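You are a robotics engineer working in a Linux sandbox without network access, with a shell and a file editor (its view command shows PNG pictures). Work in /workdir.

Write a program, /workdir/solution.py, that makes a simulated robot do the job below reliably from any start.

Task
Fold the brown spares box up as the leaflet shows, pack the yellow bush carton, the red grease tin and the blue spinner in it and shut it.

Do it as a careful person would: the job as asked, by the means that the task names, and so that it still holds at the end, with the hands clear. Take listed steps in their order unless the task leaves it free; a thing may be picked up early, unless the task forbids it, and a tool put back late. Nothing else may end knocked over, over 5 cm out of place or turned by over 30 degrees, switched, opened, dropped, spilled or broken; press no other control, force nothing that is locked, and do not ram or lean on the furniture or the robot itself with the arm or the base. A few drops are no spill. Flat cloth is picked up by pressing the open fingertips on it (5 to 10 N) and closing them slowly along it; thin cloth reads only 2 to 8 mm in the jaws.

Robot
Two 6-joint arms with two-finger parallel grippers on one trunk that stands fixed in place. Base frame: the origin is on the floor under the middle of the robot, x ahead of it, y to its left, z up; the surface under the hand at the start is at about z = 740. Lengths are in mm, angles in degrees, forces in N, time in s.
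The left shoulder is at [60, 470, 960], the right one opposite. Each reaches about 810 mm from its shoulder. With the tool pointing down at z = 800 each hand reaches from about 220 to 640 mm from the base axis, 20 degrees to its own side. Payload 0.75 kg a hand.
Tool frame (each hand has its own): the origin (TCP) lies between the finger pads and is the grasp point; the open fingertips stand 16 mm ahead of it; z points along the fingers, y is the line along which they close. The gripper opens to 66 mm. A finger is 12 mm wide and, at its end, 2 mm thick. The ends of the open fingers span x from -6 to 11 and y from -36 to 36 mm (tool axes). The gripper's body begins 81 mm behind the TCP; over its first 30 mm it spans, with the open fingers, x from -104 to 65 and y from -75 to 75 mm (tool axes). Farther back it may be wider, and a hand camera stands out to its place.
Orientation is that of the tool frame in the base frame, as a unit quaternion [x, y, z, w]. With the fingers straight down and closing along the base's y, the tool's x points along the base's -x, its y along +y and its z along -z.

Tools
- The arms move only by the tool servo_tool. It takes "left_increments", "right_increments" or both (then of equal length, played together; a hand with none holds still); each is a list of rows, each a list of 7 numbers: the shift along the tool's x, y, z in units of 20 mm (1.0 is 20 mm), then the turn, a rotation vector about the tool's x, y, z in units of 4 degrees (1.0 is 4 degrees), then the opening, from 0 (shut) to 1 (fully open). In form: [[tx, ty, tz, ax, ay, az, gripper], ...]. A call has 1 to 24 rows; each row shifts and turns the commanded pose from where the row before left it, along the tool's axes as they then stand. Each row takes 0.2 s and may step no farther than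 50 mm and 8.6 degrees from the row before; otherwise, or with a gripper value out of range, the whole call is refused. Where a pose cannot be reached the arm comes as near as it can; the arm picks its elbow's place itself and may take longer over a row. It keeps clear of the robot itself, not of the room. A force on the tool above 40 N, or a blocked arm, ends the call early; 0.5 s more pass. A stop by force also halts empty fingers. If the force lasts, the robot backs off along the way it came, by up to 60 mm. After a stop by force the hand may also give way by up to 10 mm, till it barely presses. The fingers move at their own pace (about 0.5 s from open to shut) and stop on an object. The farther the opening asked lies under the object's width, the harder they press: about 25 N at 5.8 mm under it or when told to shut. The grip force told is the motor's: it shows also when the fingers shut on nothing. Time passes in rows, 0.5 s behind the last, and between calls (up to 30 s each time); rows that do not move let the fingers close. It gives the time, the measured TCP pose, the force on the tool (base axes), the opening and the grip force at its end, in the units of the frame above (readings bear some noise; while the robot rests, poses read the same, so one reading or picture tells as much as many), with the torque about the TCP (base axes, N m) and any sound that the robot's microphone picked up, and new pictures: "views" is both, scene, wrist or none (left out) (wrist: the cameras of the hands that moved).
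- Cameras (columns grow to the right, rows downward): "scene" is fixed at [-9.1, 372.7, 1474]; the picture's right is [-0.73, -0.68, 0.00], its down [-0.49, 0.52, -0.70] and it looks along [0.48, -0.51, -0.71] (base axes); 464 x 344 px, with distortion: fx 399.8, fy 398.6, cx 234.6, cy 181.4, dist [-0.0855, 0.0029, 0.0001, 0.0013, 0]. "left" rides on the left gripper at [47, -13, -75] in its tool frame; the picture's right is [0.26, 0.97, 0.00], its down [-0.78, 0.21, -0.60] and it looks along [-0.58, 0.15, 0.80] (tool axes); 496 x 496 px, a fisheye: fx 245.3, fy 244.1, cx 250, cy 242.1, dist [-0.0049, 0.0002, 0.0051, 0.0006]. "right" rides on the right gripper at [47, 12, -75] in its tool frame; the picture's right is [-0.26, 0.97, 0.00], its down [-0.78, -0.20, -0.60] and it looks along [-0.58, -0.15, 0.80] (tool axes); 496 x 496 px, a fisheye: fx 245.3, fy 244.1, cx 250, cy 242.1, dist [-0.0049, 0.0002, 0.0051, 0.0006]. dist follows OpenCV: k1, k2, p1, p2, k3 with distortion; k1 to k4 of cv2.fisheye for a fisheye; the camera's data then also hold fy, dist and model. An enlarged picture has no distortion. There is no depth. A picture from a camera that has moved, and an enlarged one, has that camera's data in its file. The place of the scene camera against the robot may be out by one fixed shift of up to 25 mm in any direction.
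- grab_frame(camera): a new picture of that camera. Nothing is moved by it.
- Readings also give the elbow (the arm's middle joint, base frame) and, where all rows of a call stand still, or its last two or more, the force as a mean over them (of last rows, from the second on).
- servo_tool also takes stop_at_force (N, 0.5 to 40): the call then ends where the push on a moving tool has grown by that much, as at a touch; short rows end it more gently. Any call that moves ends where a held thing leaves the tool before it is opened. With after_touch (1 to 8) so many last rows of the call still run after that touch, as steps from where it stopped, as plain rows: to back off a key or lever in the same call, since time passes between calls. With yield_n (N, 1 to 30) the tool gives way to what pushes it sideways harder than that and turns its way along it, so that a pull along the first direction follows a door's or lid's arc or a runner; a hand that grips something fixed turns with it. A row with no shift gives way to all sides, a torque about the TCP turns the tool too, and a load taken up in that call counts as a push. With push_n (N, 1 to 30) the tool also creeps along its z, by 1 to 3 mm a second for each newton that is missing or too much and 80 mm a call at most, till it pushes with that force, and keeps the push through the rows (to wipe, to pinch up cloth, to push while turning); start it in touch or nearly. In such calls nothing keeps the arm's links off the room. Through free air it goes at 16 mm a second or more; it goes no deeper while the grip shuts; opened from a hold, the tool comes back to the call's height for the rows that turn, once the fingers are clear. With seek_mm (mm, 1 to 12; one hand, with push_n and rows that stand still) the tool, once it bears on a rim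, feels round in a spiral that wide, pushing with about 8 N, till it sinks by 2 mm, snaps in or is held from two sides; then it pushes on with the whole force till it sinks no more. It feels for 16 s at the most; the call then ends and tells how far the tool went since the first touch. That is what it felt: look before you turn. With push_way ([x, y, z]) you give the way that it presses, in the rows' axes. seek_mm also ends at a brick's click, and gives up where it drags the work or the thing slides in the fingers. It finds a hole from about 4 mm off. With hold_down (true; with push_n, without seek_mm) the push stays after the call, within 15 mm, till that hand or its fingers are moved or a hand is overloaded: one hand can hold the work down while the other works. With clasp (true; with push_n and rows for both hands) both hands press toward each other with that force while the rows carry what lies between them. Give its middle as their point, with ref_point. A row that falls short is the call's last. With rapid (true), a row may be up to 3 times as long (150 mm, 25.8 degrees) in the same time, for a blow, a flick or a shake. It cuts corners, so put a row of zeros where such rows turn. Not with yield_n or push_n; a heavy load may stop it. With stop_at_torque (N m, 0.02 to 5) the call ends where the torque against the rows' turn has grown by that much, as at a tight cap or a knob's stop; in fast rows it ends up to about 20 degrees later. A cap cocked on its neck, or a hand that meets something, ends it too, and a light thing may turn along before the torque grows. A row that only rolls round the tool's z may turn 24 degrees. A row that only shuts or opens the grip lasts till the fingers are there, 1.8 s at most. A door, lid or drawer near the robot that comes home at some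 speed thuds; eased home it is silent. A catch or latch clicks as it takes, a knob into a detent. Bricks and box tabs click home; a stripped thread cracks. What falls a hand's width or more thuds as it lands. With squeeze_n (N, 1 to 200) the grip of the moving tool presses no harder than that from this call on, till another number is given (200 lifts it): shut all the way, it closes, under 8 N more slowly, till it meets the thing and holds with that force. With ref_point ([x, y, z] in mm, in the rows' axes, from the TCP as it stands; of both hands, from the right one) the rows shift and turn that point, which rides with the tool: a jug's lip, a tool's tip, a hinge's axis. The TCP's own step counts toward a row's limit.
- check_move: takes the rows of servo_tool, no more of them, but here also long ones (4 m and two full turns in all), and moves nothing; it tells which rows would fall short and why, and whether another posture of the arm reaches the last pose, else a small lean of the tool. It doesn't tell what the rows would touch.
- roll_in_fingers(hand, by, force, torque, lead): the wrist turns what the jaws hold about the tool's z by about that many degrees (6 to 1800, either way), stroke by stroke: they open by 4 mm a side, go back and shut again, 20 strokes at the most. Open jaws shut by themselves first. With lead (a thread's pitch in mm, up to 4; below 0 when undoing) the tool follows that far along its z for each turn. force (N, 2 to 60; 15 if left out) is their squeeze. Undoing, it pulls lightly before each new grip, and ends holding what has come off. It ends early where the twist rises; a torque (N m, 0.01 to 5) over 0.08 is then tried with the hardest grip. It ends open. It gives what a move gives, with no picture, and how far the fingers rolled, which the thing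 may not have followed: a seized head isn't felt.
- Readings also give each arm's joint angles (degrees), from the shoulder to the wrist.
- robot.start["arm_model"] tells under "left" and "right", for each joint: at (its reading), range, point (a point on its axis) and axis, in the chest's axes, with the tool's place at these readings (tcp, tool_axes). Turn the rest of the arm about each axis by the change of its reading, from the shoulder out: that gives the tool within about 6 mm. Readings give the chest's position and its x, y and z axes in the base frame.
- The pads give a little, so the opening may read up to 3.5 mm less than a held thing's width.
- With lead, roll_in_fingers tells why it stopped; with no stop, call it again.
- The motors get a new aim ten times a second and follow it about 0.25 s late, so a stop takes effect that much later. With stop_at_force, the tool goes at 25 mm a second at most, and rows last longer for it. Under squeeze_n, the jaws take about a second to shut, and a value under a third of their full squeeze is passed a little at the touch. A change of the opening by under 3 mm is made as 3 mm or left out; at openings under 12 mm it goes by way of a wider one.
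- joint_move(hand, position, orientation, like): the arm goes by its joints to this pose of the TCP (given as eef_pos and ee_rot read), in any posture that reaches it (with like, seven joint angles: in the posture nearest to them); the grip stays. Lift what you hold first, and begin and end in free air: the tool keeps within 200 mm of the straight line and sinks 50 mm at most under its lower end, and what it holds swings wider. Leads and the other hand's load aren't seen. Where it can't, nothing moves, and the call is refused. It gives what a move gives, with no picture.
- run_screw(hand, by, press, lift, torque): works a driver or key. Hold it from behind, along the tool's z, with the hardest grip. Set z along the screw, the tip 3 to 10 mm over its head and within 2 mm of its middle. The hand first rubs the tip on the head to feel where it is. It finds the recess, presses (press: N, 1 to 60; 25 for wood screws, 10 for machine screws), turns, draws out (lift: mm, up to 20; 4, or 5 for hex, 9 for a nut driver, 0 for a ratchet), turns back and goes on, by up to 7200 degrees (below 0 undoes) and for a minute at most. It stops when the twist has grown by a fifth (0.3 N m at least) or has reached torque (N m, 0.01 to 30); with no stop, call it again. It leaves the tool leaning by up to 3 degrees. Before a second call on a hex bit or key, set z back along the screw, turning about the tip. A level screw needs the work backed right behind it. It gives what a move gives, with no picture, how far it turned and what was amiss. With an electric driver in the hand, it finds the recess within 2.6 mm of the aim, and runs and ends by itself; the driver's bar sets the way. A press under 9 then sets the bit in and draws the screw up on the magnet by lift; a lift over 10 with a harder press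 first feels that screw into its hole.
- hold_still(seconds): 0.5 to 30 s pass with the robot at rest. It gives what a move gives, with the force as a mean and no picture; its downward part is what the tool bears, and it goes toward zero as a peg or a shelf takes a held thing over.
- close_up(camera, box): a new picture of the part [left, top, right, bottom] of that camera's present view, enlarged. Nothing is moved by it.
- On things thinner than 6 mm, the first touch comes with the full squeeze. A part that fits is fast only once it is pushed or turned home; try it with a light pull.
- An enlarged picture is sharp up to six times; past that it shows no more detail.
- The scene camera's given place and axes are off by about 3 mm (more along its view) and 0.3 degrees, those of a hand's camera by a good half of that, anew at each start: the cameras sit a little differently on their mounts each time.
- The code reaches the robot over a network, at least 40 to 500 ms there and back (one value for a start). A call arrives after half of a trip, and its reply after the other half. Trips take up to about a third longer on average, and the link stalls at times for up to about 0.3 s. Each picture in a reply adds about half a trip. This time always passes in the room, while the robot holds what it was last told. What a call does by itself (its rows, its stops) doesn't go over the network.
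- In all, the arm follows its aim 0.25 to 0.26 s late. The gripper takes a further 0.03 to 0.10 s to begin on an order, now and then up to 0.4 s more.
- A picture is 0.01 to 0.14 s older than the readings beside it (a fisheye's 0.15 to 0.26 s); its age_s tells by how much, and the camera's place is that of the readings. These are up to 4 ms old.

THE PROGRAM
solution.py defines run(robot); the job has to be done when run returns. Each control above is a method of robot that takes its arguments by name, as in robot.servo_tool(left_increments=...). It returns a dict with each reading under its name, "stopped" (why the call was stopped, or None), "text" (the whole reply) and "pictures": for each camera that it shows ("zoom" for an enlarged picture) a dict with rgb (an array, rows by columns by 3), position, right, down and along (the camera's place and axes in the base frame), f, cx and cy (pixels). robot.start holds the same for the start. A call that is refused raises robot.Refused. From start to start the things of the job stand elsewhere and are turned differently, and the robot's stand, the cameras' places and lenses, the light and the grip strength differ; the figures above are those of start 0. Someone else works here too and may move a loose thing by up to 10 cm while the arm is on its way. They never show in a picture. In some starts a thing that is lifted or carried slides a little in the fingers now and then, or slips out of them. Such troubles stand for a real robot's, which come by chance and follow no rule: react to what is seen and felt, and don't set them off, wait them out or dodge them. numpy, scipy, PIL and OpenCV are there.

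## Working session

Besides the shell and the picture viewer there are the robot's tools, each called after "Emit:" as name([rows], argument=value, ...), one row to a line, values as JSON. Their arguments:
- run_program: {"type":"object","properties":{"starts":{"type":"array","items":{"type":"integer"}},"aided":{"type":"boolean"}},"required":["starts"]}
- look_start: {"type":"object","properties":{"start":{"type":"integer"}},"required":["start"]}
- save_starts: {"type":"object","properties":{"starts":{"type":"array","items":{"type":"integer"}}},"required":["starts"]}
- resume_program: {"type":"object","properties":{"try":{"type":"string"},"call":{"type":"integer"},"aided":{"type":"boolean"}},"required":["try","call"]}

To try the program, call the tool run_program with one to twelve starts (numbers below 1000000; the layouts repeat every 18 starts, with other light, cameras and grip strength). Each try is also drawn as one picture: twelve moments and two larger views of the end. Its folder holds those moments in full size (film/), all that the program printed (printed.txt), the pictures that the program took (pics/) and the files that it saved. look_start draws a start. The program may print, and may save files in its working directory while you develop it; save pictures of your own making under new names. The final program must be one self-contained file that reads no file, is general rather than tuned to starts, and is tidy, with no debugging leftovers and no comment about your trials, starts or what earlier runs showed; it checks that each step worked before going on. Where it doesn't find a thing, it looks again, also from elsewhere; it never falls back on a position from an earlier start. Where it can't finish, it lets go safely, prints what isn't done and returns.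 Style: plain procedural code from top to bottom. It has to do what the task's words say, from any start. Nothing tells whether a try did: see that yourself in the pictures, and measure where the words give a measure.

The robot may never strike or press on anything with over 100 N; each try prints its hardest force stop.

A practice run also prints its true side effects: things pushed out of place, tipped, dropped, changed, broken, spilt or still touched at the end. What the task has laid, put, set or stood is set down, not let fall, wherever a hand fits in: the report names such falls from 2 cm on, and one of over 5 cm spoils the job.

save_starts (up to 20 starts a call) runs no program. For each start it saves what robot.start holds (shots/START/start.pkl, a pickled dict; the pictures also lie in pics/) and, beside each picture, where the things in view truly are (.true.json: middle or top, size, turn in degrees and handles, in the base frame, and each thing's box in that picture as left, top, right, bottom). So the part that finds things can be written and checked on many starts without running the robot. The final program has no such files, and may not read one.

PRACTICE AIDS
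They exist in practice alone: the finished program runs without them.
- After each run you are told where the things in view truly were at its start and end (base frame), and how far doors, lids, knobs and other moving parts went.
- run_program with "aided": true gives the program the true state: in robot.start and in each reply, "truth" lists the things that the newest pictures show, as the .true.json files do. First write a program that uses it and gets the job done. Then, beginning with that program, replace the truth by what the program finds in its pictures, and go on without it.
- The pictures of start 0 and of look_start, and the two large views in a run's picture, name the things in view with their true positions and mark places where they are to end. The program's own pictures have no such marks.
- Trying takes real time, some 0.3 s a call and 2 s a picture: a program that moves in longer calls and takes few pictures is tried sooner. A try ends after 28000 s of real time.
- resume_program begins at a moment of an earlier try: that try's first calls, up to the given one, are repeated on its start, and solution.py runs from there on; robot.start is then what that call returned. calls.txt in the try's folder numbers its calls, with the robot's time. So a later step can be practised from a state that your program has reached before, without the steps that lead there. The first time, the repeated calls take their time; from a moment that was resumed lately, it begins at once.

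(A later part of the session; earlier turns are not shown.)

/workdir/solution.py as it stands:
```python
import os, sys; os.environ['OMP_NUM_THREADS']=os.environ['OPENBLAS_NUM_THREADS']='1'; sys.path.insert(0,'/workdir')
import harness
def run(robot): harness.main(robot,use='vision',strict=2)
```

```bash
cd /workdir && wc -l src/*.py && cat setrun.sh build.sh rep.sh && cat src/a_motion.py
```

```text
  428 src/a_motion.py
  321 src/b_vision.py
  173 src/c_look.py
  313 src/d_things.py
  397 src/e_fold.py
   66 src/f_run.py
 1698 total
sh /workdir/build.sh; printf "import os, sys; os.environ['OMP_NUM_THREADS']=os.environ['OPENBLAS_NUM_THREADS']='1'; sys.path.insert(0,'/workdir')\nimport harness\ndef run(robot): harness.main(robot,$1)\n" > /workdir/solution.py; python3 -c "import sys; sys.path.insert(0,'/workdir'); import sol"
cat /workdir/src/[a-z]_*.py > /workdir/sol.py
# rep.sh run [pattern] [lines]
for d in /workdir/runs/$1_*; do echo "--- ${d##*/}"; grep -E "${2:-^(## (TROUBLE|EXC|PRINT)|== end|   )}" $d/log.txt | sed -E 's/ +/ /g' | uniq | cut -c1-${4:-200} | tail -${3:-12}; done
"""Folds the brown spares box from its flat blank, packs the carton, the tin and the spinner, and shuts it.

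Lengths are in mm, angles in degrees, forces in N. A pose is a pair (position, axes). The box frame has its
origin in the middle of the box's floor, x toward the far side, y toward the front wall and z up. Hands are
steered by the point between their fingertips, and in the box frame unless another frame is given.
"""
import re

import cv2
import numpy as np
from scipy.optimize import least_squares
from scipy.spatial.transform import Rotation

X, Y, Z = np.eye(3)
ROOM = (np.zeros(3), np.eye(3))
HANDS = ('left', 'right')
TABLE_TOP = 740.0
BOARD_TOP = 748.0

LINK = {}
ARM = {}
BOX = {}


class Trouble(Exception):
    """A step did not go as it should."""


def need(condition, complaint):
    if not condition:
        raise Trouble(complaint)


# ---------------------------------------------------------------- geometry

def sin(angle):
    return np.sin(np.radians(angle))


def cos(angle):
    return np.cos(np.radians(angle))


def vec(*parts):
    return np.array(parts, float)


def length(vector):
    return np.linalg.norm(vector)


def unit(vector):
    return vector / length(vector)


def rotation(vector):
    return cv2.Rodrigues(np.radians(vector))[0]


def rot(axis, angle):
    return rotation(unit(axis) * angle)


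def angle_about(axis, start, end):
    return np.degrees(np.arctan2(np.cross(start, end) @ axis, start @ end))


def heading(axes):
    return np.degrees(np.arctan2(axes[1, 0], axes[0, 0]))


def down(lean=0, spin=0):
    """Tool axes with the fingers down, spun about the upright and then leaned about x."""
    return rot(X, lean) @ rot(Z, spin) @ np.diag([-1.0, 1.0, -1.0])


def compose(frame, pose):
    return frame[0] + frame[1] @ pose[0], frame[1] @ pose[1]


def within(frame, pose):
    return frame[1].T @ (pose[0] - frame[0]), frame[1].T @ pose[1]


def flat_pose(x, y, yaw, z=0.0):
    return vec(x, y, z), rot(Z, yaw)


def difference(pose, other):
    """The shift and the rotation vector that lead from other to pose."""
    return np.r_[pose[0] - other[0], Rotation.from_matrix(pose[1] @ other[1].T).as_rotvec(degrees=True)]


def shifted(pose, change):
    return pose[0] + change[:3], rotation(change[3:]) @ pose[1]


# ---------------------------------------------------------------- the arms

SHOULDER = {'left': vec(60, 470, 960), 'right': vec(60, -470, 960)}
UPPER_ARM, FOREARM, WRIST = 306.0, 300.0, 200.0
TIP = vec(3.5, 0, 16)
OPEN = 66.0
HAND_CORNERS = np.array([(x, y, -97) for x in (-33, 27) for y in (-75, 75)] + [(62, 0, -86), (-115, 0, -100)], float)
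# the front and the top of the robot's own platform, with a margin
PLATFORM = (192, 868)
STIFFNESS = vec(75, 280, 215, 78, 37, 10.4)
# What is learnt of each arm from its pictures, with the spread to expect: the zeros of the six joints,
# the place of the shoulder, and the shift and turn of the camera on its mount.
ERROR_SPREAD = np.repeat([2.0, 1.5, 1.5, 0.2], [6, 3, 3, 3])


def upper_joints(hand, wrist):
    """The elbow's place and axis and the forearm's direction for a place of the wrist."""
    reach = wrist - SHOULDER[hand]
    axis = unit(np.cross(Z, reach))
    span = min(length(reach), UPPER_ARM + FOREARM - 1)
    rise = np.degrees(np.arccos((UPPER_ARM ** 2 + span ** 2 - FOREARM ** 2) / (2 * UPPER_ARM * span)))
    elbow = SHOULDER[hand] + UPPER_ARM * rot(axis, -rise) @ unit(reach)
    return elbow, axis, unit(wrist - elbow)


def joint_axes(hand, pose):
    """A point on each joint's axis, and the axes, for a pose of the TCP."""
    fingers = pose[1][:, 2]
    wrist = pose[0] - WRIST * fingers
    elbow, axis, forearm = upper_joints(hand, wrist)
    return (np.array([SHOULDER[hand], SHOULDER[hand], elbow, wrist, wrist, wrist]),
            np.array([Z, axis, axis, forearm, unit(np.cross(forearm, fingers)), fingers]))


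def tcp_of(pose):
    return pose[0] - pose[1] @ TIP, pose[1]


def posture(hand, pose):
    """The wrist's distance from the shoulder and its three angles, for a pose of the tip."""
    points, (_, _, elbow_axis, forearm, pitch_axis, fingers) = joint_axes(hand, tcp_of(pose))
    return vec(length(points[3] - points[0]), angle_about(forearm, elbow_axis, pitch_axis),
               angle_about(pitch_axis, forearm, fingers), angle_about(fingers, pitch_axis, pose[1][:, 1]))


def strain(hand, pose):
    """How far a pose of the tip lies outside the arm's easy range; 0 inside it."""
    span, twist, pitch, roll = posture(hand, pose)
    corners = pose[0] + HAND_CORNERS @ pose[1].T
    return np.maximum([245 - span, span - 565, abs(twist) - 160, pitch - 118, 15 - pitch, abs(roll) - 165,
                       BOARD_TOP + 15 - corners[:, 2].min(), (PLATFORM - corners[:, ::2]).min(1).max()], 0).sum()


def jacobian(position, points, axes):
    return np.vstack([np.radians(np.cross(axes, position - points)).T, axes.T])


def in_joints(matrix, change):
    weights = vec(1, 1, 1, 4, 4, 4)
    matrix = matrix * weights[:, None]
    return np.linalg.solve(matrix.T @ matrix + 0.05 * np.eye(6), matrix.T @ (change * weights))


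def weight_on_joints(position, points, axes):
    """The torque of the arm's own weight about each joint, in rough units."""
    middles = np.array([points[0] + points[2], points[2] + points[3], points[3] + position]) / 2
    masses = vec(1, 1, 1.2)
    return vec(*[masses[first:] @ (np.cross(middles[first:] - point, Z) @ axis) / 1000
                 for first, point, axis in zip((0, 0, 1, 2, 2, 2), points, axes)])


def play_and_sag(position, points, axes):
    """How far each joint trails its command from friction, and how far it sags under the arm's weight."""
    _, shoulder, elbow = weight_on_joints(position, points, axes)[:3]
    return (vec(0.12, 0.16 + 0.67 * abs(shoulder), 0.2 + 0.52 * abs(elbow), 0.18, 0.22, 0.19),
            vec(0, 1.08 * shoulder - 0.13, 0.58 * elbow, 0, 0, 0))


def lead_for_load(pose, points, axes, load):
    """How far each joint's command must lead for the tip to exert this force and torque (N mm)."""
    tip = pose[0] + pose[1] @ TIP
    return np.degrees((np.cross(axes, tip - points) @ load[:3] + axes @ load[3:]) / 1000 / STIFFNESS)


def true_pose(read, points, axes, errors):
    position, frame = read
    for point, axis, angle in zip(points[::-1], axes[::-1], errors[5::-1]):
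        turn = rotation(axis * angle)
        position, frame = point + turn @ (position - point), turn @ frame
    return position + errors[6:9], frame


def as_true(hand, read):
    return true_pose(read, *joint_axes(hand, read), ARM[hand]['errors'])


def as_read(hand, pose):
    read = pose
    for _ in range(3):
        found = as_true(hand, read)
        read = read[0] + pose[0] - found[0], pose[1] @ found[1].T @ read[1]
    return read


# ---------------------------------------------------------------- moving

def call(control, **arguments):
    reply = getattr(LINK['robot'], control)(**arguments)
    if 'left_eef_pos' in reply:
        LINK['reply'] = reply
    LINK['clicks'] += reply['text'].count('click')
    return reply


def reading(hand):
    reply = LINK['reply']
    return vec(*reply[hand + '_eef_pos']), Rotation.from_quat(reply[hand + '_ee_rot']).as_matrix()


def gap(hand):
    return LINK['reply'][hand + '_finger_gap']


def tip(hand, frame=None):
    return within(frame or BOX['frame'], compose(as_true(hand, reading(hand)), (TIP, np.eye(3))))


def wait(seconds):
    call('hold_still', seconds=seconds)


def play(commands, **options):
    """Sends commands (position, axes, opening), one a row. Gives why and where it was stopped, or None."""
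    for first in range(0, len(next(iter(commands.values()))), 24):
        rows = {hand + '_increments': [] for hand in commands}
        for hand, path in commands.items():
            arm = ARM[hand]
            for position, axes, arm['opening'] in path[first:first + 24]:
                change = difference((position, axes), arm['command'])
                change /= max(1, length(change[:3]) / 49, length(change[3:]) / 8.5)
                local = change.reshape(2, 3) @ arm['command'][1] / [[20], [4]]
                rows[hand + '_increments'].append([*local.ravel().tolist(), float(np.clip(arm['opening'] / OPEN, 0, 1))])
                arm['command'] = shifted(arm['command'], change)
        reply = call('servo_tool', **rows, **options)
        if reply['stopped']:
            for hand in HANDS:
                pose = reading(hand)
                joints = joint_axes(hand, pose)
                ARM[hand].update(command=shifted(pose, 0.9 * jacobian(pose[0], *joints) @ play_and_sag(pose[0], *joints)[1]),
                                 anchored=False)
            row = re.search(r'stopped in row (\d+)', reply['text'])
            return reply['text'], first + (int(row[1]) - 1 if row else 0)
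        need('out of reach' not in reply['text'], 'a pose was out of reach')
    return None


def anchor(hand):
    """Rows only add to the command, which is not known exactly at first or after a stop; this sets it outright."""
    if not ARM[hand]['anchored']:
        position, axes = ARM[hand]['command']
        call('joint_move', hand=hand, position=position.tolist(), orientation=Rotation.from_matrix(axes).as_quat().tolist(),
             like=list(LINK['reply'][hand + '_joint angles']))
        ARM[hand]['anchored'] = True


def commands_for(hand, path):
    """The commands that make the soft, sticking joints carry the tip along a path of (position, axes, opening, load)."""
    arm = ARM[hand]
    last = reading(hand)
    joints = joint_axes(hand, last)
    slack, sag = play_and_sag(last[0], *joints)
    lead = in_joints(jacobian(last[0], *joints), difference(arm['command'], last))
    lead = np.clip(lead - lead_for_load(last, *joints, arm['load']) - sag, -slack - 0.7, slack + 0.7)
    commands = []
    for position, axes, opening, load in path:
        pose = as_read(hand, tcp_of((position, axes)))
        joints = joint_axes(hand, pose)
        matrix = jacobian(pose[0], *joints)
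        motion = in_joints(matrix, difference(pose, last))
        slack, sag = play_and_sag(pose[0], *joints)
        slack *= np.interp(-load[2], [6, 12], [1, 0])
        lead = np.where(motion > 0, np.maximum(lead, np.minimum(lead + 8 * motion, slack)),
                        np.minimum(lead, np.maximum(lead + 8 * motion, -slack)))
        lead += (np.clip(lead, -slack, slack) - lead) * (np.minimum(abs(motion), 1) if load[2] > -6 else 1)
        commands.append((*shifted(pose, matrix @ (lead + sag + lead_for_load(pose, *joints, load))), opening))
        last = pose
    arm['load'] = path[-1][3]
    return commands


def filled_in(waypoint, last, frame):
    """A waypoint in the base frame, with what it leaves out taken from the last one."""
    position, axes, opening, load = (*waypoint, None, None, None, None)[:4]
    return (last[0] if position is None else frame[0] + frame[1] @ position,
            last[1] if axes is None else frame[1] @ axes,
            last[2] if opening is None else opening,
            last[3] if load is None else (np.r_[load, 0, 0, 0][:6].reshape(2, 3) @ frame[1].T).ravel())


def present(hand):
    return (*tip(hand, ROOM), ARM[hand]['opening'], ARM[hand]['load'])


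def move(waypoints, frame=None, step=30, turn=6.5, rest=1, **options):
    """Leads each hand's tip through its waypoints (position, axes, opening, load to exert)."""
    last = {hand: present(hand) for hand in waypoints}
    paths = {hand: [] for hand in waypoints}
    for stage in zip(*waypoints.values()):
        goals = {hand: filled_in(point, last[hand], frame or BOX['frame']) for hand, point in zip(waypoints, stage)}
        changes = {hand: difference(goals[hand], last[hand]) for hand in goals}
        count = int(np.ceil(max(max(length(c[:3]) / step, length(c[3:]) / turn, 1) for c in changes.values())))
        for hand, (_, _, opening, load) in last.items():
            paths[hand] += [(*shifted(last[hand], changes[hand] * share), opening + (goals[hand][2] - opening) * share,
                             load + (goals[hand][3] - load) * share) for share in np.arange(1, count + 1) / count]
        last = goals
    for _ in range(6):
        commands = {hand: commands_for(hand, path) for hand, path in paths.items()}
        stop = play({hand: rows + rows[-1:] * rest for hand, rows in commands.items()}, **options)
        if stop is None:
            return
        need('left the tool' in stop[0], 'a hand met something in its way')
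        need(not any(ARM[hand]['carries'] for hand in paths), 'a thing slipped out of the fingers')
        paths = {hand: path[min(stop[1], len(path) - 1):] for hand, path in paths.items()}
        for hand in HANDS:
            if hand not in paths and ARM[hand]['load'].any():
                paths[hand] = [present(hand)] * len(next(iter(paths.values())))
    raise Trouble('a move was stopped again and again')


def along(hand, waypoints, **options):
    move({hand: waypoints}, **options)


def to(hand, position=None, axes=None, opening=None, load=None, **options):
    move({hand: [(position, axes, opening, load)]}, **options)


def settle(hand, position, axes, tolerance=0.8, repeats=3, frame=None, step=30):
    """Goes to a pose, and again while the tip rests off it."""
    for _ in range(repeats + 1):
        to(hand, position, axes, frame=frame, step=step)
        error = difference(tip(hand, frame), (position, axes))
        if length(error[:3]) < tolerance and length(error[3:]) < tolerance / 2:
            return


def travel(hand, position, axes, opening=None, frame=None):
    """Takes the tip straight through free air while the three wrist joints turn evenly."""
    anchor(hand)
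    start, goal = tip(hand, ROOM), compose(frame or BOX['frame'], (position, axes))
    first, last = posture(hand, start)[1:], posture(hand, goal)[1:]
    count = int(max(length(goal[0] - start[0]) / 38, length(difference(goal, start)[3:]) / 6.5, abs(last - first).max() / 7)) + 1
    path, axes = [], start[1]
    for share in np.arange(1, count) / count:
        position = start[0] + (goal[0] - start[0]) * share
        twist, pitch, roll = first + (last - first) * share
        for _ in range(6):
            _, elbow_axis, forearm = upper_joints(hand, position - axes @ (TIP + WRIST * Z))
            pitch_axis = rot(forearm, twist) @ elbow_axis
            fingers = rot(pitch_axis, pitch) @ forearm
            closing = rot(fingers, roll) @ pitch_axis
            wanted = np.column_stack([np.cross(closing, fingers), closing, fingers])
            axes = rotation(0.6 * difference((position, wanted), (position, axes))[3:]) @ axes
        path.append((position, axes, opening))
    along(hand, path + [(*goal, opening)], frame=ROOM, step=45, turn=8)


def grip(hand, opening, squeeze=200, rows=4):
    """Moves only the fingers."""
    if play({hand: [(*ARM[hand]['command'], opening)] * rows}, squeeze_n=squeeze):
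        move({each: [()] for each in HANDS if each == hand or ARM[each]['load'].any()})


def force_at(offset, force):
    return np.r_[force, np.cross(offset, force)]


def touch_down(hand, spot, axes, force):
    """Sets the shut fingers on a spot from above and presses. Gives the spot as the tip should read it, and how much higher it does."""
    spot = spot + 5 * abs(axes[2, 0]) * Z
    travel(hand, vec(*spot[:2], max(spot[2] + 40, 85)), axes, 0)
    to(hand, spot + 25 * Z, axes)
    settle(hand, spot + 6 * Z, axes, 1.5, step=10)
    to(hand, spot, axes, load=-5 * Z, step=3)
    to(hand, load=-force * Z, rest=2)
    return spot, tip(hand)[0][2] - spot[2]


def press(hand, spot, axes, force=26):
    """Keeps the box pressed down at a spot."""
    need(abs(touch_down(hand, spot, axes, force)[1]) < 6, 'the fingers did not come down on the box')


def lift_off(hand):
    """Takes the fingers off what they press on."""
    if ARM[hand]['load'].any():
        to(hand, load=0 * Z)
        position, axes = tip(hand)
        to(hand, position - 25 * axes[:, 2] + 55 * Z)


def hand_axes(turn, lean):
    """Tool axes that close level, across the heading turn, and lean about the line of closing."""
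    return rot(Z, turn) @ rot(Y, lean) @ down()


def shove(start, push):
    """Skims the right hand's shut fingers over the board. Tells whether they got all the way."""
    def trouble(axes):
        return sum(strain('right', compose(BOX['frame'], (position, axes))) for position in (start, start + push))

    leans = [vec(x, y, 0) for x in range(-42, 43, 6) for y in range(-42, 43, 6) if np.hypot(x, y) < 45]
    upright = hand_axes(angle_about(Z, X, push) + 180, 0)
    axes = rotation(min(leans, key=lambda lean: length(lean) + 3 * trouble(rotation(lean) @ upright))) @ upright
    if trouble(axes) > 25:
        return False
    start, excess = touch_down('right', start, axes, 7)
    start[2] += excess * (abs(excess) < 4) + 1
    to('right', start + 6 * Z - 4 * unit(push), axes, load=0 * Z)
    lift = 0
    for way in np.linspace(0, length(push), int(length(push) / 10) + 2):
        to('right', start + unit(push) * way + lift * Z, axes, step=5)
        offset = tip('right')[0] - start
        lag = way - offset @ unit(push)
        if lag > 12:
            break
        lift += 1 if lag > 4 else -0.6 * offset[2]
    position = tip('right')[0] - 6 * unit(push)
    along('right', [(position + 4 * Z, axes), (position + 70 * Z,)])
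    return lag <= 12
```

```bash
cd /workdir && cat src/b_vision.py
```

```text
# ---------------------------------------------------------------- the blank

HALF = 1.5
FLUTE = 7.65
FLOOR = BOARD_TOP + HALF
BOARD_SIZE = vec(350, 780, 0)
SIDE_OUTLINE = [(81.5, -83.5), (132.3, -83.5), (132.3, 83.5), (81.5, 83.5)]
EAR_OUTLINE = [(85, 83.5), (130.8, 83.5), (130.8, 123), (120.8, 143), (85, 143)]
WING_OUTLINE = [(77.5, -294.5), (120, -278), (120, -192), (112, -175), (103, -161), (95, -151.5), (86, -146), (77.5, -144.5)]
# the middle lines of the floor's slots and of the cuts beside the ears, on the far half
SLIT_LINES = [[(27, 79.9), (63, 79.9)], [(83.9, 92), (83.9, 137)], [(83.25, -88), (83.25, -137)]]


def mirrored(outline, x=-1, y=1):
    return [(x * u, y * v) for u, v in outline][::x * y]


def symmetric(half):
    return half + mirrored(half)


# name: (parent, a point on the crease, the crease's axis, outline), all as they lie in the flat blank
PANELS = {
    'floor': (None, None, None, symmetric([(81.5, -86.5), (81.5, 86.5)])),
    'near side': ('floor', -81.5 * X, Y, mirrored(SIDE_OUTLINE)),
    'far side': ('floor', 81.5 * X, -Y, SIDE_OUTLINE),
    'near front ear': ('near side', 83.5 * Y, X, mirrored(EAR_OUTLINE)),
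    'far front ear': ('far side', 83.5 * Y, X, EAR_OUTLINE),
    'near back ear': ('near side', -83.5 * Y, -X, mirrored(EAR_OUTLINE, -1, -1)),
    'far back ear': ('far side', -83.5 * Y, -X, mirrored(EAR_OUTLINE, 1, -1)),
    'front wall': ('floor', 86.5 * Y, X, symmetric([(81.5, 86.5), (83, 93), (83, 137.8)])),
    'wall top': ('front wall', 137.8 * Y, X, symmetric([(79, 137.8), (79, 144.6)])),
    'inner wall': ('wall top', 144.6 * Y, X,
                   symmetric([(79, 144.6), (76, 193.8), (62, 193.8), (60, 196.8), (30, 196.8), (28, 193.8)])),
    'back wall': ('floor', -86.5 * Y, -X, symmetric([(81.5, -138), (81.5, -86.5)])),
    'lid': ('back wall', -138 * Y, -X, symmetric([(77.5, -301), (77.5, -138)])),
    'near wing': ('lid', -77.5 * X, Y, mirrored(WING_OUTLINE)),
    'far wing': ('lid', 77.5 * X, -Y, WING_OUTLINE),
    'tuck flap': ('lid', -301 * Y, -X, symmetric([(61, -343), (72, -301)])),
}
SIDE = {-1: 'near', 1: 'far'}
EDGE, FLUTES, SLIT = range(3)


def rim_points():
    """Points round every panel and along the slits: their panel, place, direction and kind, and whether they are corners."""
    lines = [(index, pair, EDGE) for index, (_, _, _, loop) in enumerate(PANELS.values()) for pair in zip(loop, loop[1:] + loop[:1])]
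    lines += [(0, mirrored(line, side), SLIT) for line in SLIT_LINES for side in SIDE]
    points = [(index, vec(*start, 0) + vec(*np.subtract(end, start), 0) * share, unit(vec(*np.subtract(end, start), 0)),
               FLUTES if abs(start[0]) > 130 and start[0] == end[0] else kind, share == 0)
              for index, (start, end), kind in lines
              for share in np.linspace(0, 1, int(length(np.subtract(end, start)) / 4) + 1, endpoint=False)]
    return map(np.array, zip(*points))


RIM_PANEL, RIM, RIM_DIRECTION, RIM_KIND, RIM_CORNER = rim_points()


def panel_frames(angles):
    """For each panel, the motion that takes it from the flat blank to where these crease angles put it."""
    frames = {'floor': ROOM}
    for name, (parent, point, axis, _) in list(PANELS.items())[1:]:
        turn = rotation(axis * float(angles[name]))
        frames[name] = compose(frames[parent], (point - turn @ point, turn))
    return frames


def folded(points, panels, angles):
    origins, axes = map(np.array, zip(*panel_frames(angles).values()))
    return origins[panels] + np.einsum('nij,nj->ni', axes[panels], points)


def angles_with(changes):
    return {**BOX['angles'], **changes}


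# ---------------------------------------------------------------- pictures

def project(view, eye, points):
    """Pixels of points, for a pose of the hand given in the same frame as they are."""
    position, axes = compose(eye, view['mount'])
    local = (points - position) @ axes
    radius = np.hypot(local[..., 0], local[..., 1]) + 1e-9
    angle = np.arctan2(radius, local[..., 2])
    square = np.minimum(angle, 1.3) ** 2
    scale = angle * np.polyval([*view['dist'][::-1], 1], square) / radius
    return local[..., :2] * scale[..., None] * [view['f'], view['fy']] + [view['cx'], view['cy']]


def sample(image, pixels):
    grid = np.float32(pixels).reshape(len(pixels), -1, 2)
    return cv2.remap(image, grid[..., 0], grid[..., 1], cv2.INTER_LINEAR).reshape(pixels.shape[:-1] + image.shape[2:])


def block(xs, ys, zs):
    return np.array(np.meshgrid(*[np.linspace(*span, 4) for span in (xs, ys, zs)])).reshape(3, -1).T


def arm_parts(hand, whole):
    """Convex pieces that hold the fingers, or the whole hand and forearm, as points in the base frame."""
    position, axes = as_true(hand, reading(hand))
    half = gap(hand) / 2
    parts = [np.array([(x, side * (half + y), 16 - back) for back, low, high, thick in
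                       ((-1, -5, 12, 3), (40, -21, 18, 20), (62, -31, 23, 27), (90, -31, 27, 30))
                       for x in np.linspace(low, high, 4) for y in (back * 0.06 - 1, thick)]) for side in (-1, 1)]
    if whole:
        parts += [block((-40, 40), (-82, 82), (-135, -60)), block((-118, 75), (-42, 42), (-160, -62)),
                  block((-50, 50), (-50, 50), (-245, -125))]
    parts = [position + part @ axes.T for part in parts]
    if whole:
        points, _ = joint_axes(hand, (position, axes))
        parts += [np.concatenate([point + block(*[(-45, 45)] * 3) for point in pair])
                  for pair in zip(np.linspace(points[3], points[2], 4), np.linspace(points[3], points[2], 4)[1:])]
    return parts


def eye_pose(read, joints, errors):
    """The pose of the hand that agrees with what its camera sees."""
    return compose(true_pose(read, *joints, errors), (errors[9:12], rotation(errors[12:15])))


def picture(hand):
    """A picture of the hand's camera, with the hand's pose and the pixels that no arm covers."""
    wait(0.5)
    shot = call('grab_frame', camera=hand)['pictures'][hand]
    read = reading(hand)
    view = {key: shot[key] for key in ('f', 'fy', 'cx', 'cy', 'dist', 'rgb')}
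    view.update(hand=hand, read=read, eye=eye_pose(read, joint_axes(hand, read), ARM[hand]['errors']),
                mount=within(read, (vec(*shot['position']), np.column_stack([shot[key] for key in ('right', 'down', 'along')]))))
    rows, columns = view['rgb'].shape[:2]
    clear = np.zeros((rows, columns), np.uint8)
    cv2.circle(clear, (int(view['cx']), int(view['cy'])), 258, 1, -1)
    clear[int(rows * 0.85):] = 0
    for each in HANDS:
        for part in arm_parts(each, each != hand):
            pixels = project(view, view['eye'], part)
            pixels = pixels[np.linalg.norm(pixels - [view['cx'], view['cy']], axis=1) < 1.9 * view['f']]
            if len(pixels) > 2:
                cv2.fillConvexPoly(clear, cv2.convexHull(pixels.astype(np.int32)), 0)
    view['clear'] = cv2.erode(clear, np.ones((5, 5), np.uint8), borderValue=0).astype(np.float32)
    return with_tones(view)


def with_tones(view):
    """Adds the pixels' warmth and lightness to a picture, and which of them have the board behind them.

    Till the board's extent is known, plain red serves for warmth, as it does not fall off toward the white leaflet.
    """
    rgb = cv2.GaussianBlur(np.float32(view['rgb'] / ARM[view['hand']].get('white', 1)), (0, 0), 0.6)
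    warmth, board = rgb[..., 0], np.ones_like(view['clear'])
    if BOX['board'] is not None:
        warmth = rgb[..., 0] - rgb[..., 2]
        board = cv2.fillPoly(0 * board, [np.int32(project(view, view['eye'], BOX['board']))], 1)
    return {**view, 'tones': np.dstack([warmth, rgb.mean(2)]), 'board': board}


def from_above(view, eye, image, middle, half_size, scale):
    """An image laid out on the level plane through middle, and the place of its first pixel."""
    corner = middle - vec(*half_size, 0)
    ys, xs = np.mgrid[:int(2 * half_size[1] / scale), :int(2 * half_size[0] / scale)] * scale
    return sample(image, project(view, eye, corner + np.dstack([xs, ys, 0 * xs]))), corner


def cardness(view):
    """About 1 where the picture has the colour of card, -1 where it has not, 0 where an arm hides it."""
    rgb = cv2.GaussianBlur(view['rgb'].astype(np.float32), (0, 0), 1)
    warmth = (rgb[..., 0] - rgb[..., 2]) / (rgb[..., 0] + rgb[..., 2] + 20)
    middle, span = ARM[view['hand']].get('warmth', (0.11, 0.1))
    return np.float32(np.clip((warmth - middle) / span, -1, 1) * view['clear'])


# ---------------------------------------------------------------- seeing the box

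def silhouette(to_pixels, angles, shape):
    mask = np.zeros(shape, np.uint8)
    for layer in (-HALF, 0, HALF):
        pixels = np.round(to_pixels(folded(RIM + layer * Z, RIM_PANEL, angles)) * 16).astype(np.int32)
        for panel in range(len(PANELS)):
            cv2.fillPoly(mask, [pixels[(RIM_PANEL == panel) & (RIM_KIND != SLIT)]], 1, shift=4)
    return mask.astype(np.float32)


def outline(view, eye, angles):
    """The rim points that a picture can show: open slits, the walls' fluted tops, and where the box stands out from the board.

    Gives their panels, their places in the blank, their kinds, their pixels, and the directions across
    and along the rim in the picture.
    """
    middle = folded(RIM, RIM_PANEL, angles)
    direction, normal = (folded(RIM + step, RIM_PANEL, angles) - middle for step in (RIM_DIRECTION, Z))
    face, rays = np.cross(direction, normal), middle - compose(eye, view['mount'])[0]
    rays /= np.linalg.norm(rays, axis=1, keepdims=True)
    aside = np.cross(direction, rays)
    aside *= np.copysign(1 / np.linalg.norm(aside, axis=1), (aside * face).sum(1))[:, None]
    lengthwise = project(view, eye, middle + direction) - project(view, eye, middle)
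    stretch = np.linalg.norm(lengthwise, axis=1)
    covered = (RIM[:, 1] > 83.5) & (angles['wall top'] > 45) | (RIM[:, 1] < -83.5) & (angles['lid'] > 45)
    kinds = np.where((RIM_KIND == FLUTES) & (covered | (-(face * rays).sum(1) * stretch < 0.78)), EDGE, RIM_KIND)
    layer = HALF * np.choose(kinds, [np.sign((aside * normal).sum(1)), -0.5, 1])[:, None]
    edge = middle + layer * normal
    pixels = project(view, eye, edge)
    outward = lengthwise[:, ::-1] * [1, -1]
    outward *= np.copysign(1 / stretch, ((project(view, eye, edge + aside) - pixels) * outward).sum(1))[:, None]
    bare = view['board'] * (1 - silhouette(lambda points: project(view, eye, points), angles, view['clear'].shape))
    stands_out = (sample(bare, pixels + 2 * outward) > 0.5) & (sample(bare, pixels + 3.5 * outward) > 0.5)
    side, ear = (np.where(RIM[:, 0] < 0, angles['near ' + name], angles['far ' + name]) for name in ('side', 'front ear'))
    gaping = np.where(abs(RIM[:, 0]) > 80, side < 5, ear < 30) & (stretch * rays[:, 2] < -0.4)
    keep = ~RIM_CORNER & (stretch > 0.25) & (sample(view['clear'], pixels) > 0.99) & np.choose(kinds, [stands_out, True, gaping])
    return (part[keep] for part in (RIM_PANEL, RIM + layer * Z, kinds, pixels, outward, lengthwise))


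def edge_offsets(view, kinds, pixels, outward, lengthwise, reach):
    """How far along each normal the card's colour ends, the flutes lie or the slit is, and whether that shows clearly."""
    steps = np.arange(-reach - 4.5, reach + 4.6, 0.5)
    lines = pixels[:, None] + outward[:, None] * steps[:, None]
    strips = np.array([sample(view['tones'], lines + lengthwise[:, None] * way) for way in np.linspace(-FLUTE, FLUTE, 9)])
    warmth, light, clear = strips[2:-2, ..., 0].max(0), strips[..., 1], sample(view['clear'], lines)
    brightness = light.mean((0, 2))[:, None]
    fall = (warmth[:, 6:-10] - warmth[:, 10:-6]) / (5 + 0.07 * warmth.max(1, keepdims=True))
    ripple = cv2.GaussianBlur(abs(light[2:] - light[:-2]).mean(0) - abs(light[4:] - light[:-4]).mean(0), (0, 1), 3)
    smooth = cv2.GaussianBlur(light[3:-3].mean(0), (0, 1), 3)
    dip = np.minimum(smooth[:, :-16], smooth[:, 16:]) - smooth[:, 8:-8]
    strength = np.choose(kinds[:, None], [fall, ripple[:, 8:-8] / (0.2 + 0.015 * brightness), dip / (0.07 * brightness + 1)])
    strength *= clear[:, 6:-10] * clear[:, 10:-6] > 0.99
    steps = steps[8:-8]
    best = np.argmax((strength * np.exp(-0.5 * (steps / reach) ** 2))[:, 1:-1], axis=1) + 1
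    before, peak, after = (strength[np.arange(len(pixels)), best + shift] for shift in (-1, 0, 1))
    return steps[best] + 0.5 * np.clip(0.5 * (after - before) / np.maximum(2 * peak - before - after, 1e-3), -1, 1), peak > 1


def fit_box(view, frame, angles, box_spread, hand_spread, angle_spread, reaches):
    """Moves the box, the hand and some creases, each within its spread, till the outline lies on the picture's edges.

    Gives the box's frame and angles, the hand's pose in that frame and its variance, and the counts of
    outline points that are in view and that found their edge.
    """
    eye = within(frame, view['eye'])
    spread = np.r_[np.repeat(box_spread, [2, 1]), np.repeat(hand_spread, 3), 0.3, list(angle_spread.values())]
    change = np.zeros(len(spread))

    def state(values):
        return (within(flat_pose(*values[:3]), shifted(eye, values[3:9])),
                {**angles, **{name: angles[name] + value for name, value in zip(angle_spread, values[10:])}})

    def misses(values):
        pose, bent = state(values)
        return ((project(view, pose, folded(points, panels, bent)) - edges) * outward).sum(1) + values[9] * (kinds == EDGE)

    for reach in reaches:
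        panels, points, kinds, pixels, outward, lengthwise = outline(view, *state(change))
        if len(points) < 20:
            return {'frame': frame, 'angles': angles, 'count': 20, 'found': 0}
        offsets, found = edge_offsets(view, kinds, pixels, outward, lengthwise, reach)
        edges = pixels + outward * offsets[:, None]
        miss = misses(change)
        slopes = np.stack([(misses(change + 0.01 * step) - miss) / 0.01 for step in np.eye(len(change))], axis=1)
        step = np.zeros(len(change))
        for _ in range(5):
            weights = 0.3 * found / (1 + ((miss + slopes @ step) / max(reach / 3, 1.2)) ** 2) ** 2
            variance = np.linalg.inv((slopes.T * weights) @ slopes + np.diag(spread ** -2.0))
            step = -variance @ ((slopes.T * weights) @ miss + change / spread ** 2)
        change += step
    return {'frame': compose(frame, flat_pose(*change[:3])), 'angles': state(change)[1], 'eye': state(change)[0],
            'variance': variance[3:9, 3:9], 'count': len(points), 'found': (found & (abs(misses(change)) < 1.5)).sum()}


def share_found(fit):
    return fit['found'] / max(fit['count'], 50)


def colour_maps(view, eye, middle, half_size, scale):
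    """Where card, where anything else and where dark board shows on a level plane, and the place of the first pixel."""
    colour = cardness(view)
    light = cv2.GaussianBlur(view['tones'][..., 1], (0, 0), 1)
    dark = np.clip(4 - 4 * light / np.median(light[colour > 0.5].tolist() + [150]), 0, 1)
    maps, corner = from_above(view, eye, np.float32(np.maximum(np.dstack([colour, -colour, -colour * dark]), 0)), middle, half_size, scale)
    return cv2.split(maps), corner


def best_match(maps, templates):
    """How well and at which pixel the maps together match their templates best."""
    return cv2.minMaxLoc(sum(cv2.matchTemplate(*pair, cv2.TM_CCORR) for pair in zip(maps, templates)))[1::2]


def search_board(view):
    """The outline of the dark work board under the blank."""
    scale, half_size = 3, vec(240, 450)
    (card, _, board), corner = colour_maps(view, view['eye'], vec(*BOX['frame'][0][:2], BOARD_TOP), half_size + 200, scale)
    blank = silhouette(lambda points: (BOX['frame'][0] + points @ BOX['frame'][1].T - corner)[:, :2] / scale, BOX['angles'], card.shape)
    corners = BOARD_SIZE / 2 * [(1, 1, 0), (-1, 1, 0), (-1, -1, 0), (1, -1, 0), (1, 1, 0)]
    best = (-np.inf,)
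    for yaw in np.arange(-5, 5.1, 0.5):
        inside = np.zeros((2 * half_size[::-1] / scale).astype(int), np.float32)
        cv2.fillPoly(inside, [np.int32(((corners @ rot(Z, yaw).T)[:, :2] + half_size) / scale * 16)], 1, shift=4)
        ring = cv2.dilate(inside, np.ones((11, 11), np.uint8)) - inside
        score, place = best_match((card * (1 - blank), board, blank), (ring - inside, -ring, inside))
        best = max(best, (score, *(corner[:2] + half_size + scale * vec(*place)), yaw))
    corners = (corners - 3 * np.sign(corners)) @ rot(Z, best[3]).T + vec(*best[1:3], BOARD_TOP)
    return np.concatenate([np.linspace(*pair, 40) for pair in zip(corners, corners[1:])])


def search_box(view, frame, angles, distance, turn):
    """The box frame, within that distance and turn of the given one, with card inside its silhouette and board round it."""
    scale, half_size = 2.5, vec(260, 420)
    eye = within(frame, view['eye'])
    camera = compose(eye, view['mount'])[0]
    maps, corner = colour_maps(view, eye, -HALF * Z, half_size + distance, scale)
    shape = (2 * half_size[::-1] / scale).astype(int)
    best = (-np.inf,)
    for yaw in np.arange(-turn, turn + 1, 2.5):
        def to_pixels(points):
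            rays = points @ rot(Z, yaw).T - camera
            return ((camera + rays * (camera[2] + HALF) / np.maximum(-rays[:, 2:], 40))[:, :2] + half_size) / scale
        inside = silhouette(to_pixels, angles, shape)
        ring = cv2.dilate(inside, np.ones((13, 13), np.uint8)) - inside
        core = cv2.erode(inside, np.ones((13, 13), np.uint8))
        score, place = best_match(maps, (0.5 * (inside - core - ring), -inside, ring))
        best = max(best, (score, *(corner[:2] + half_size + scale * vec(*place)), yaw))
    return compose(frame, flat_pose(*best[1:]))
```

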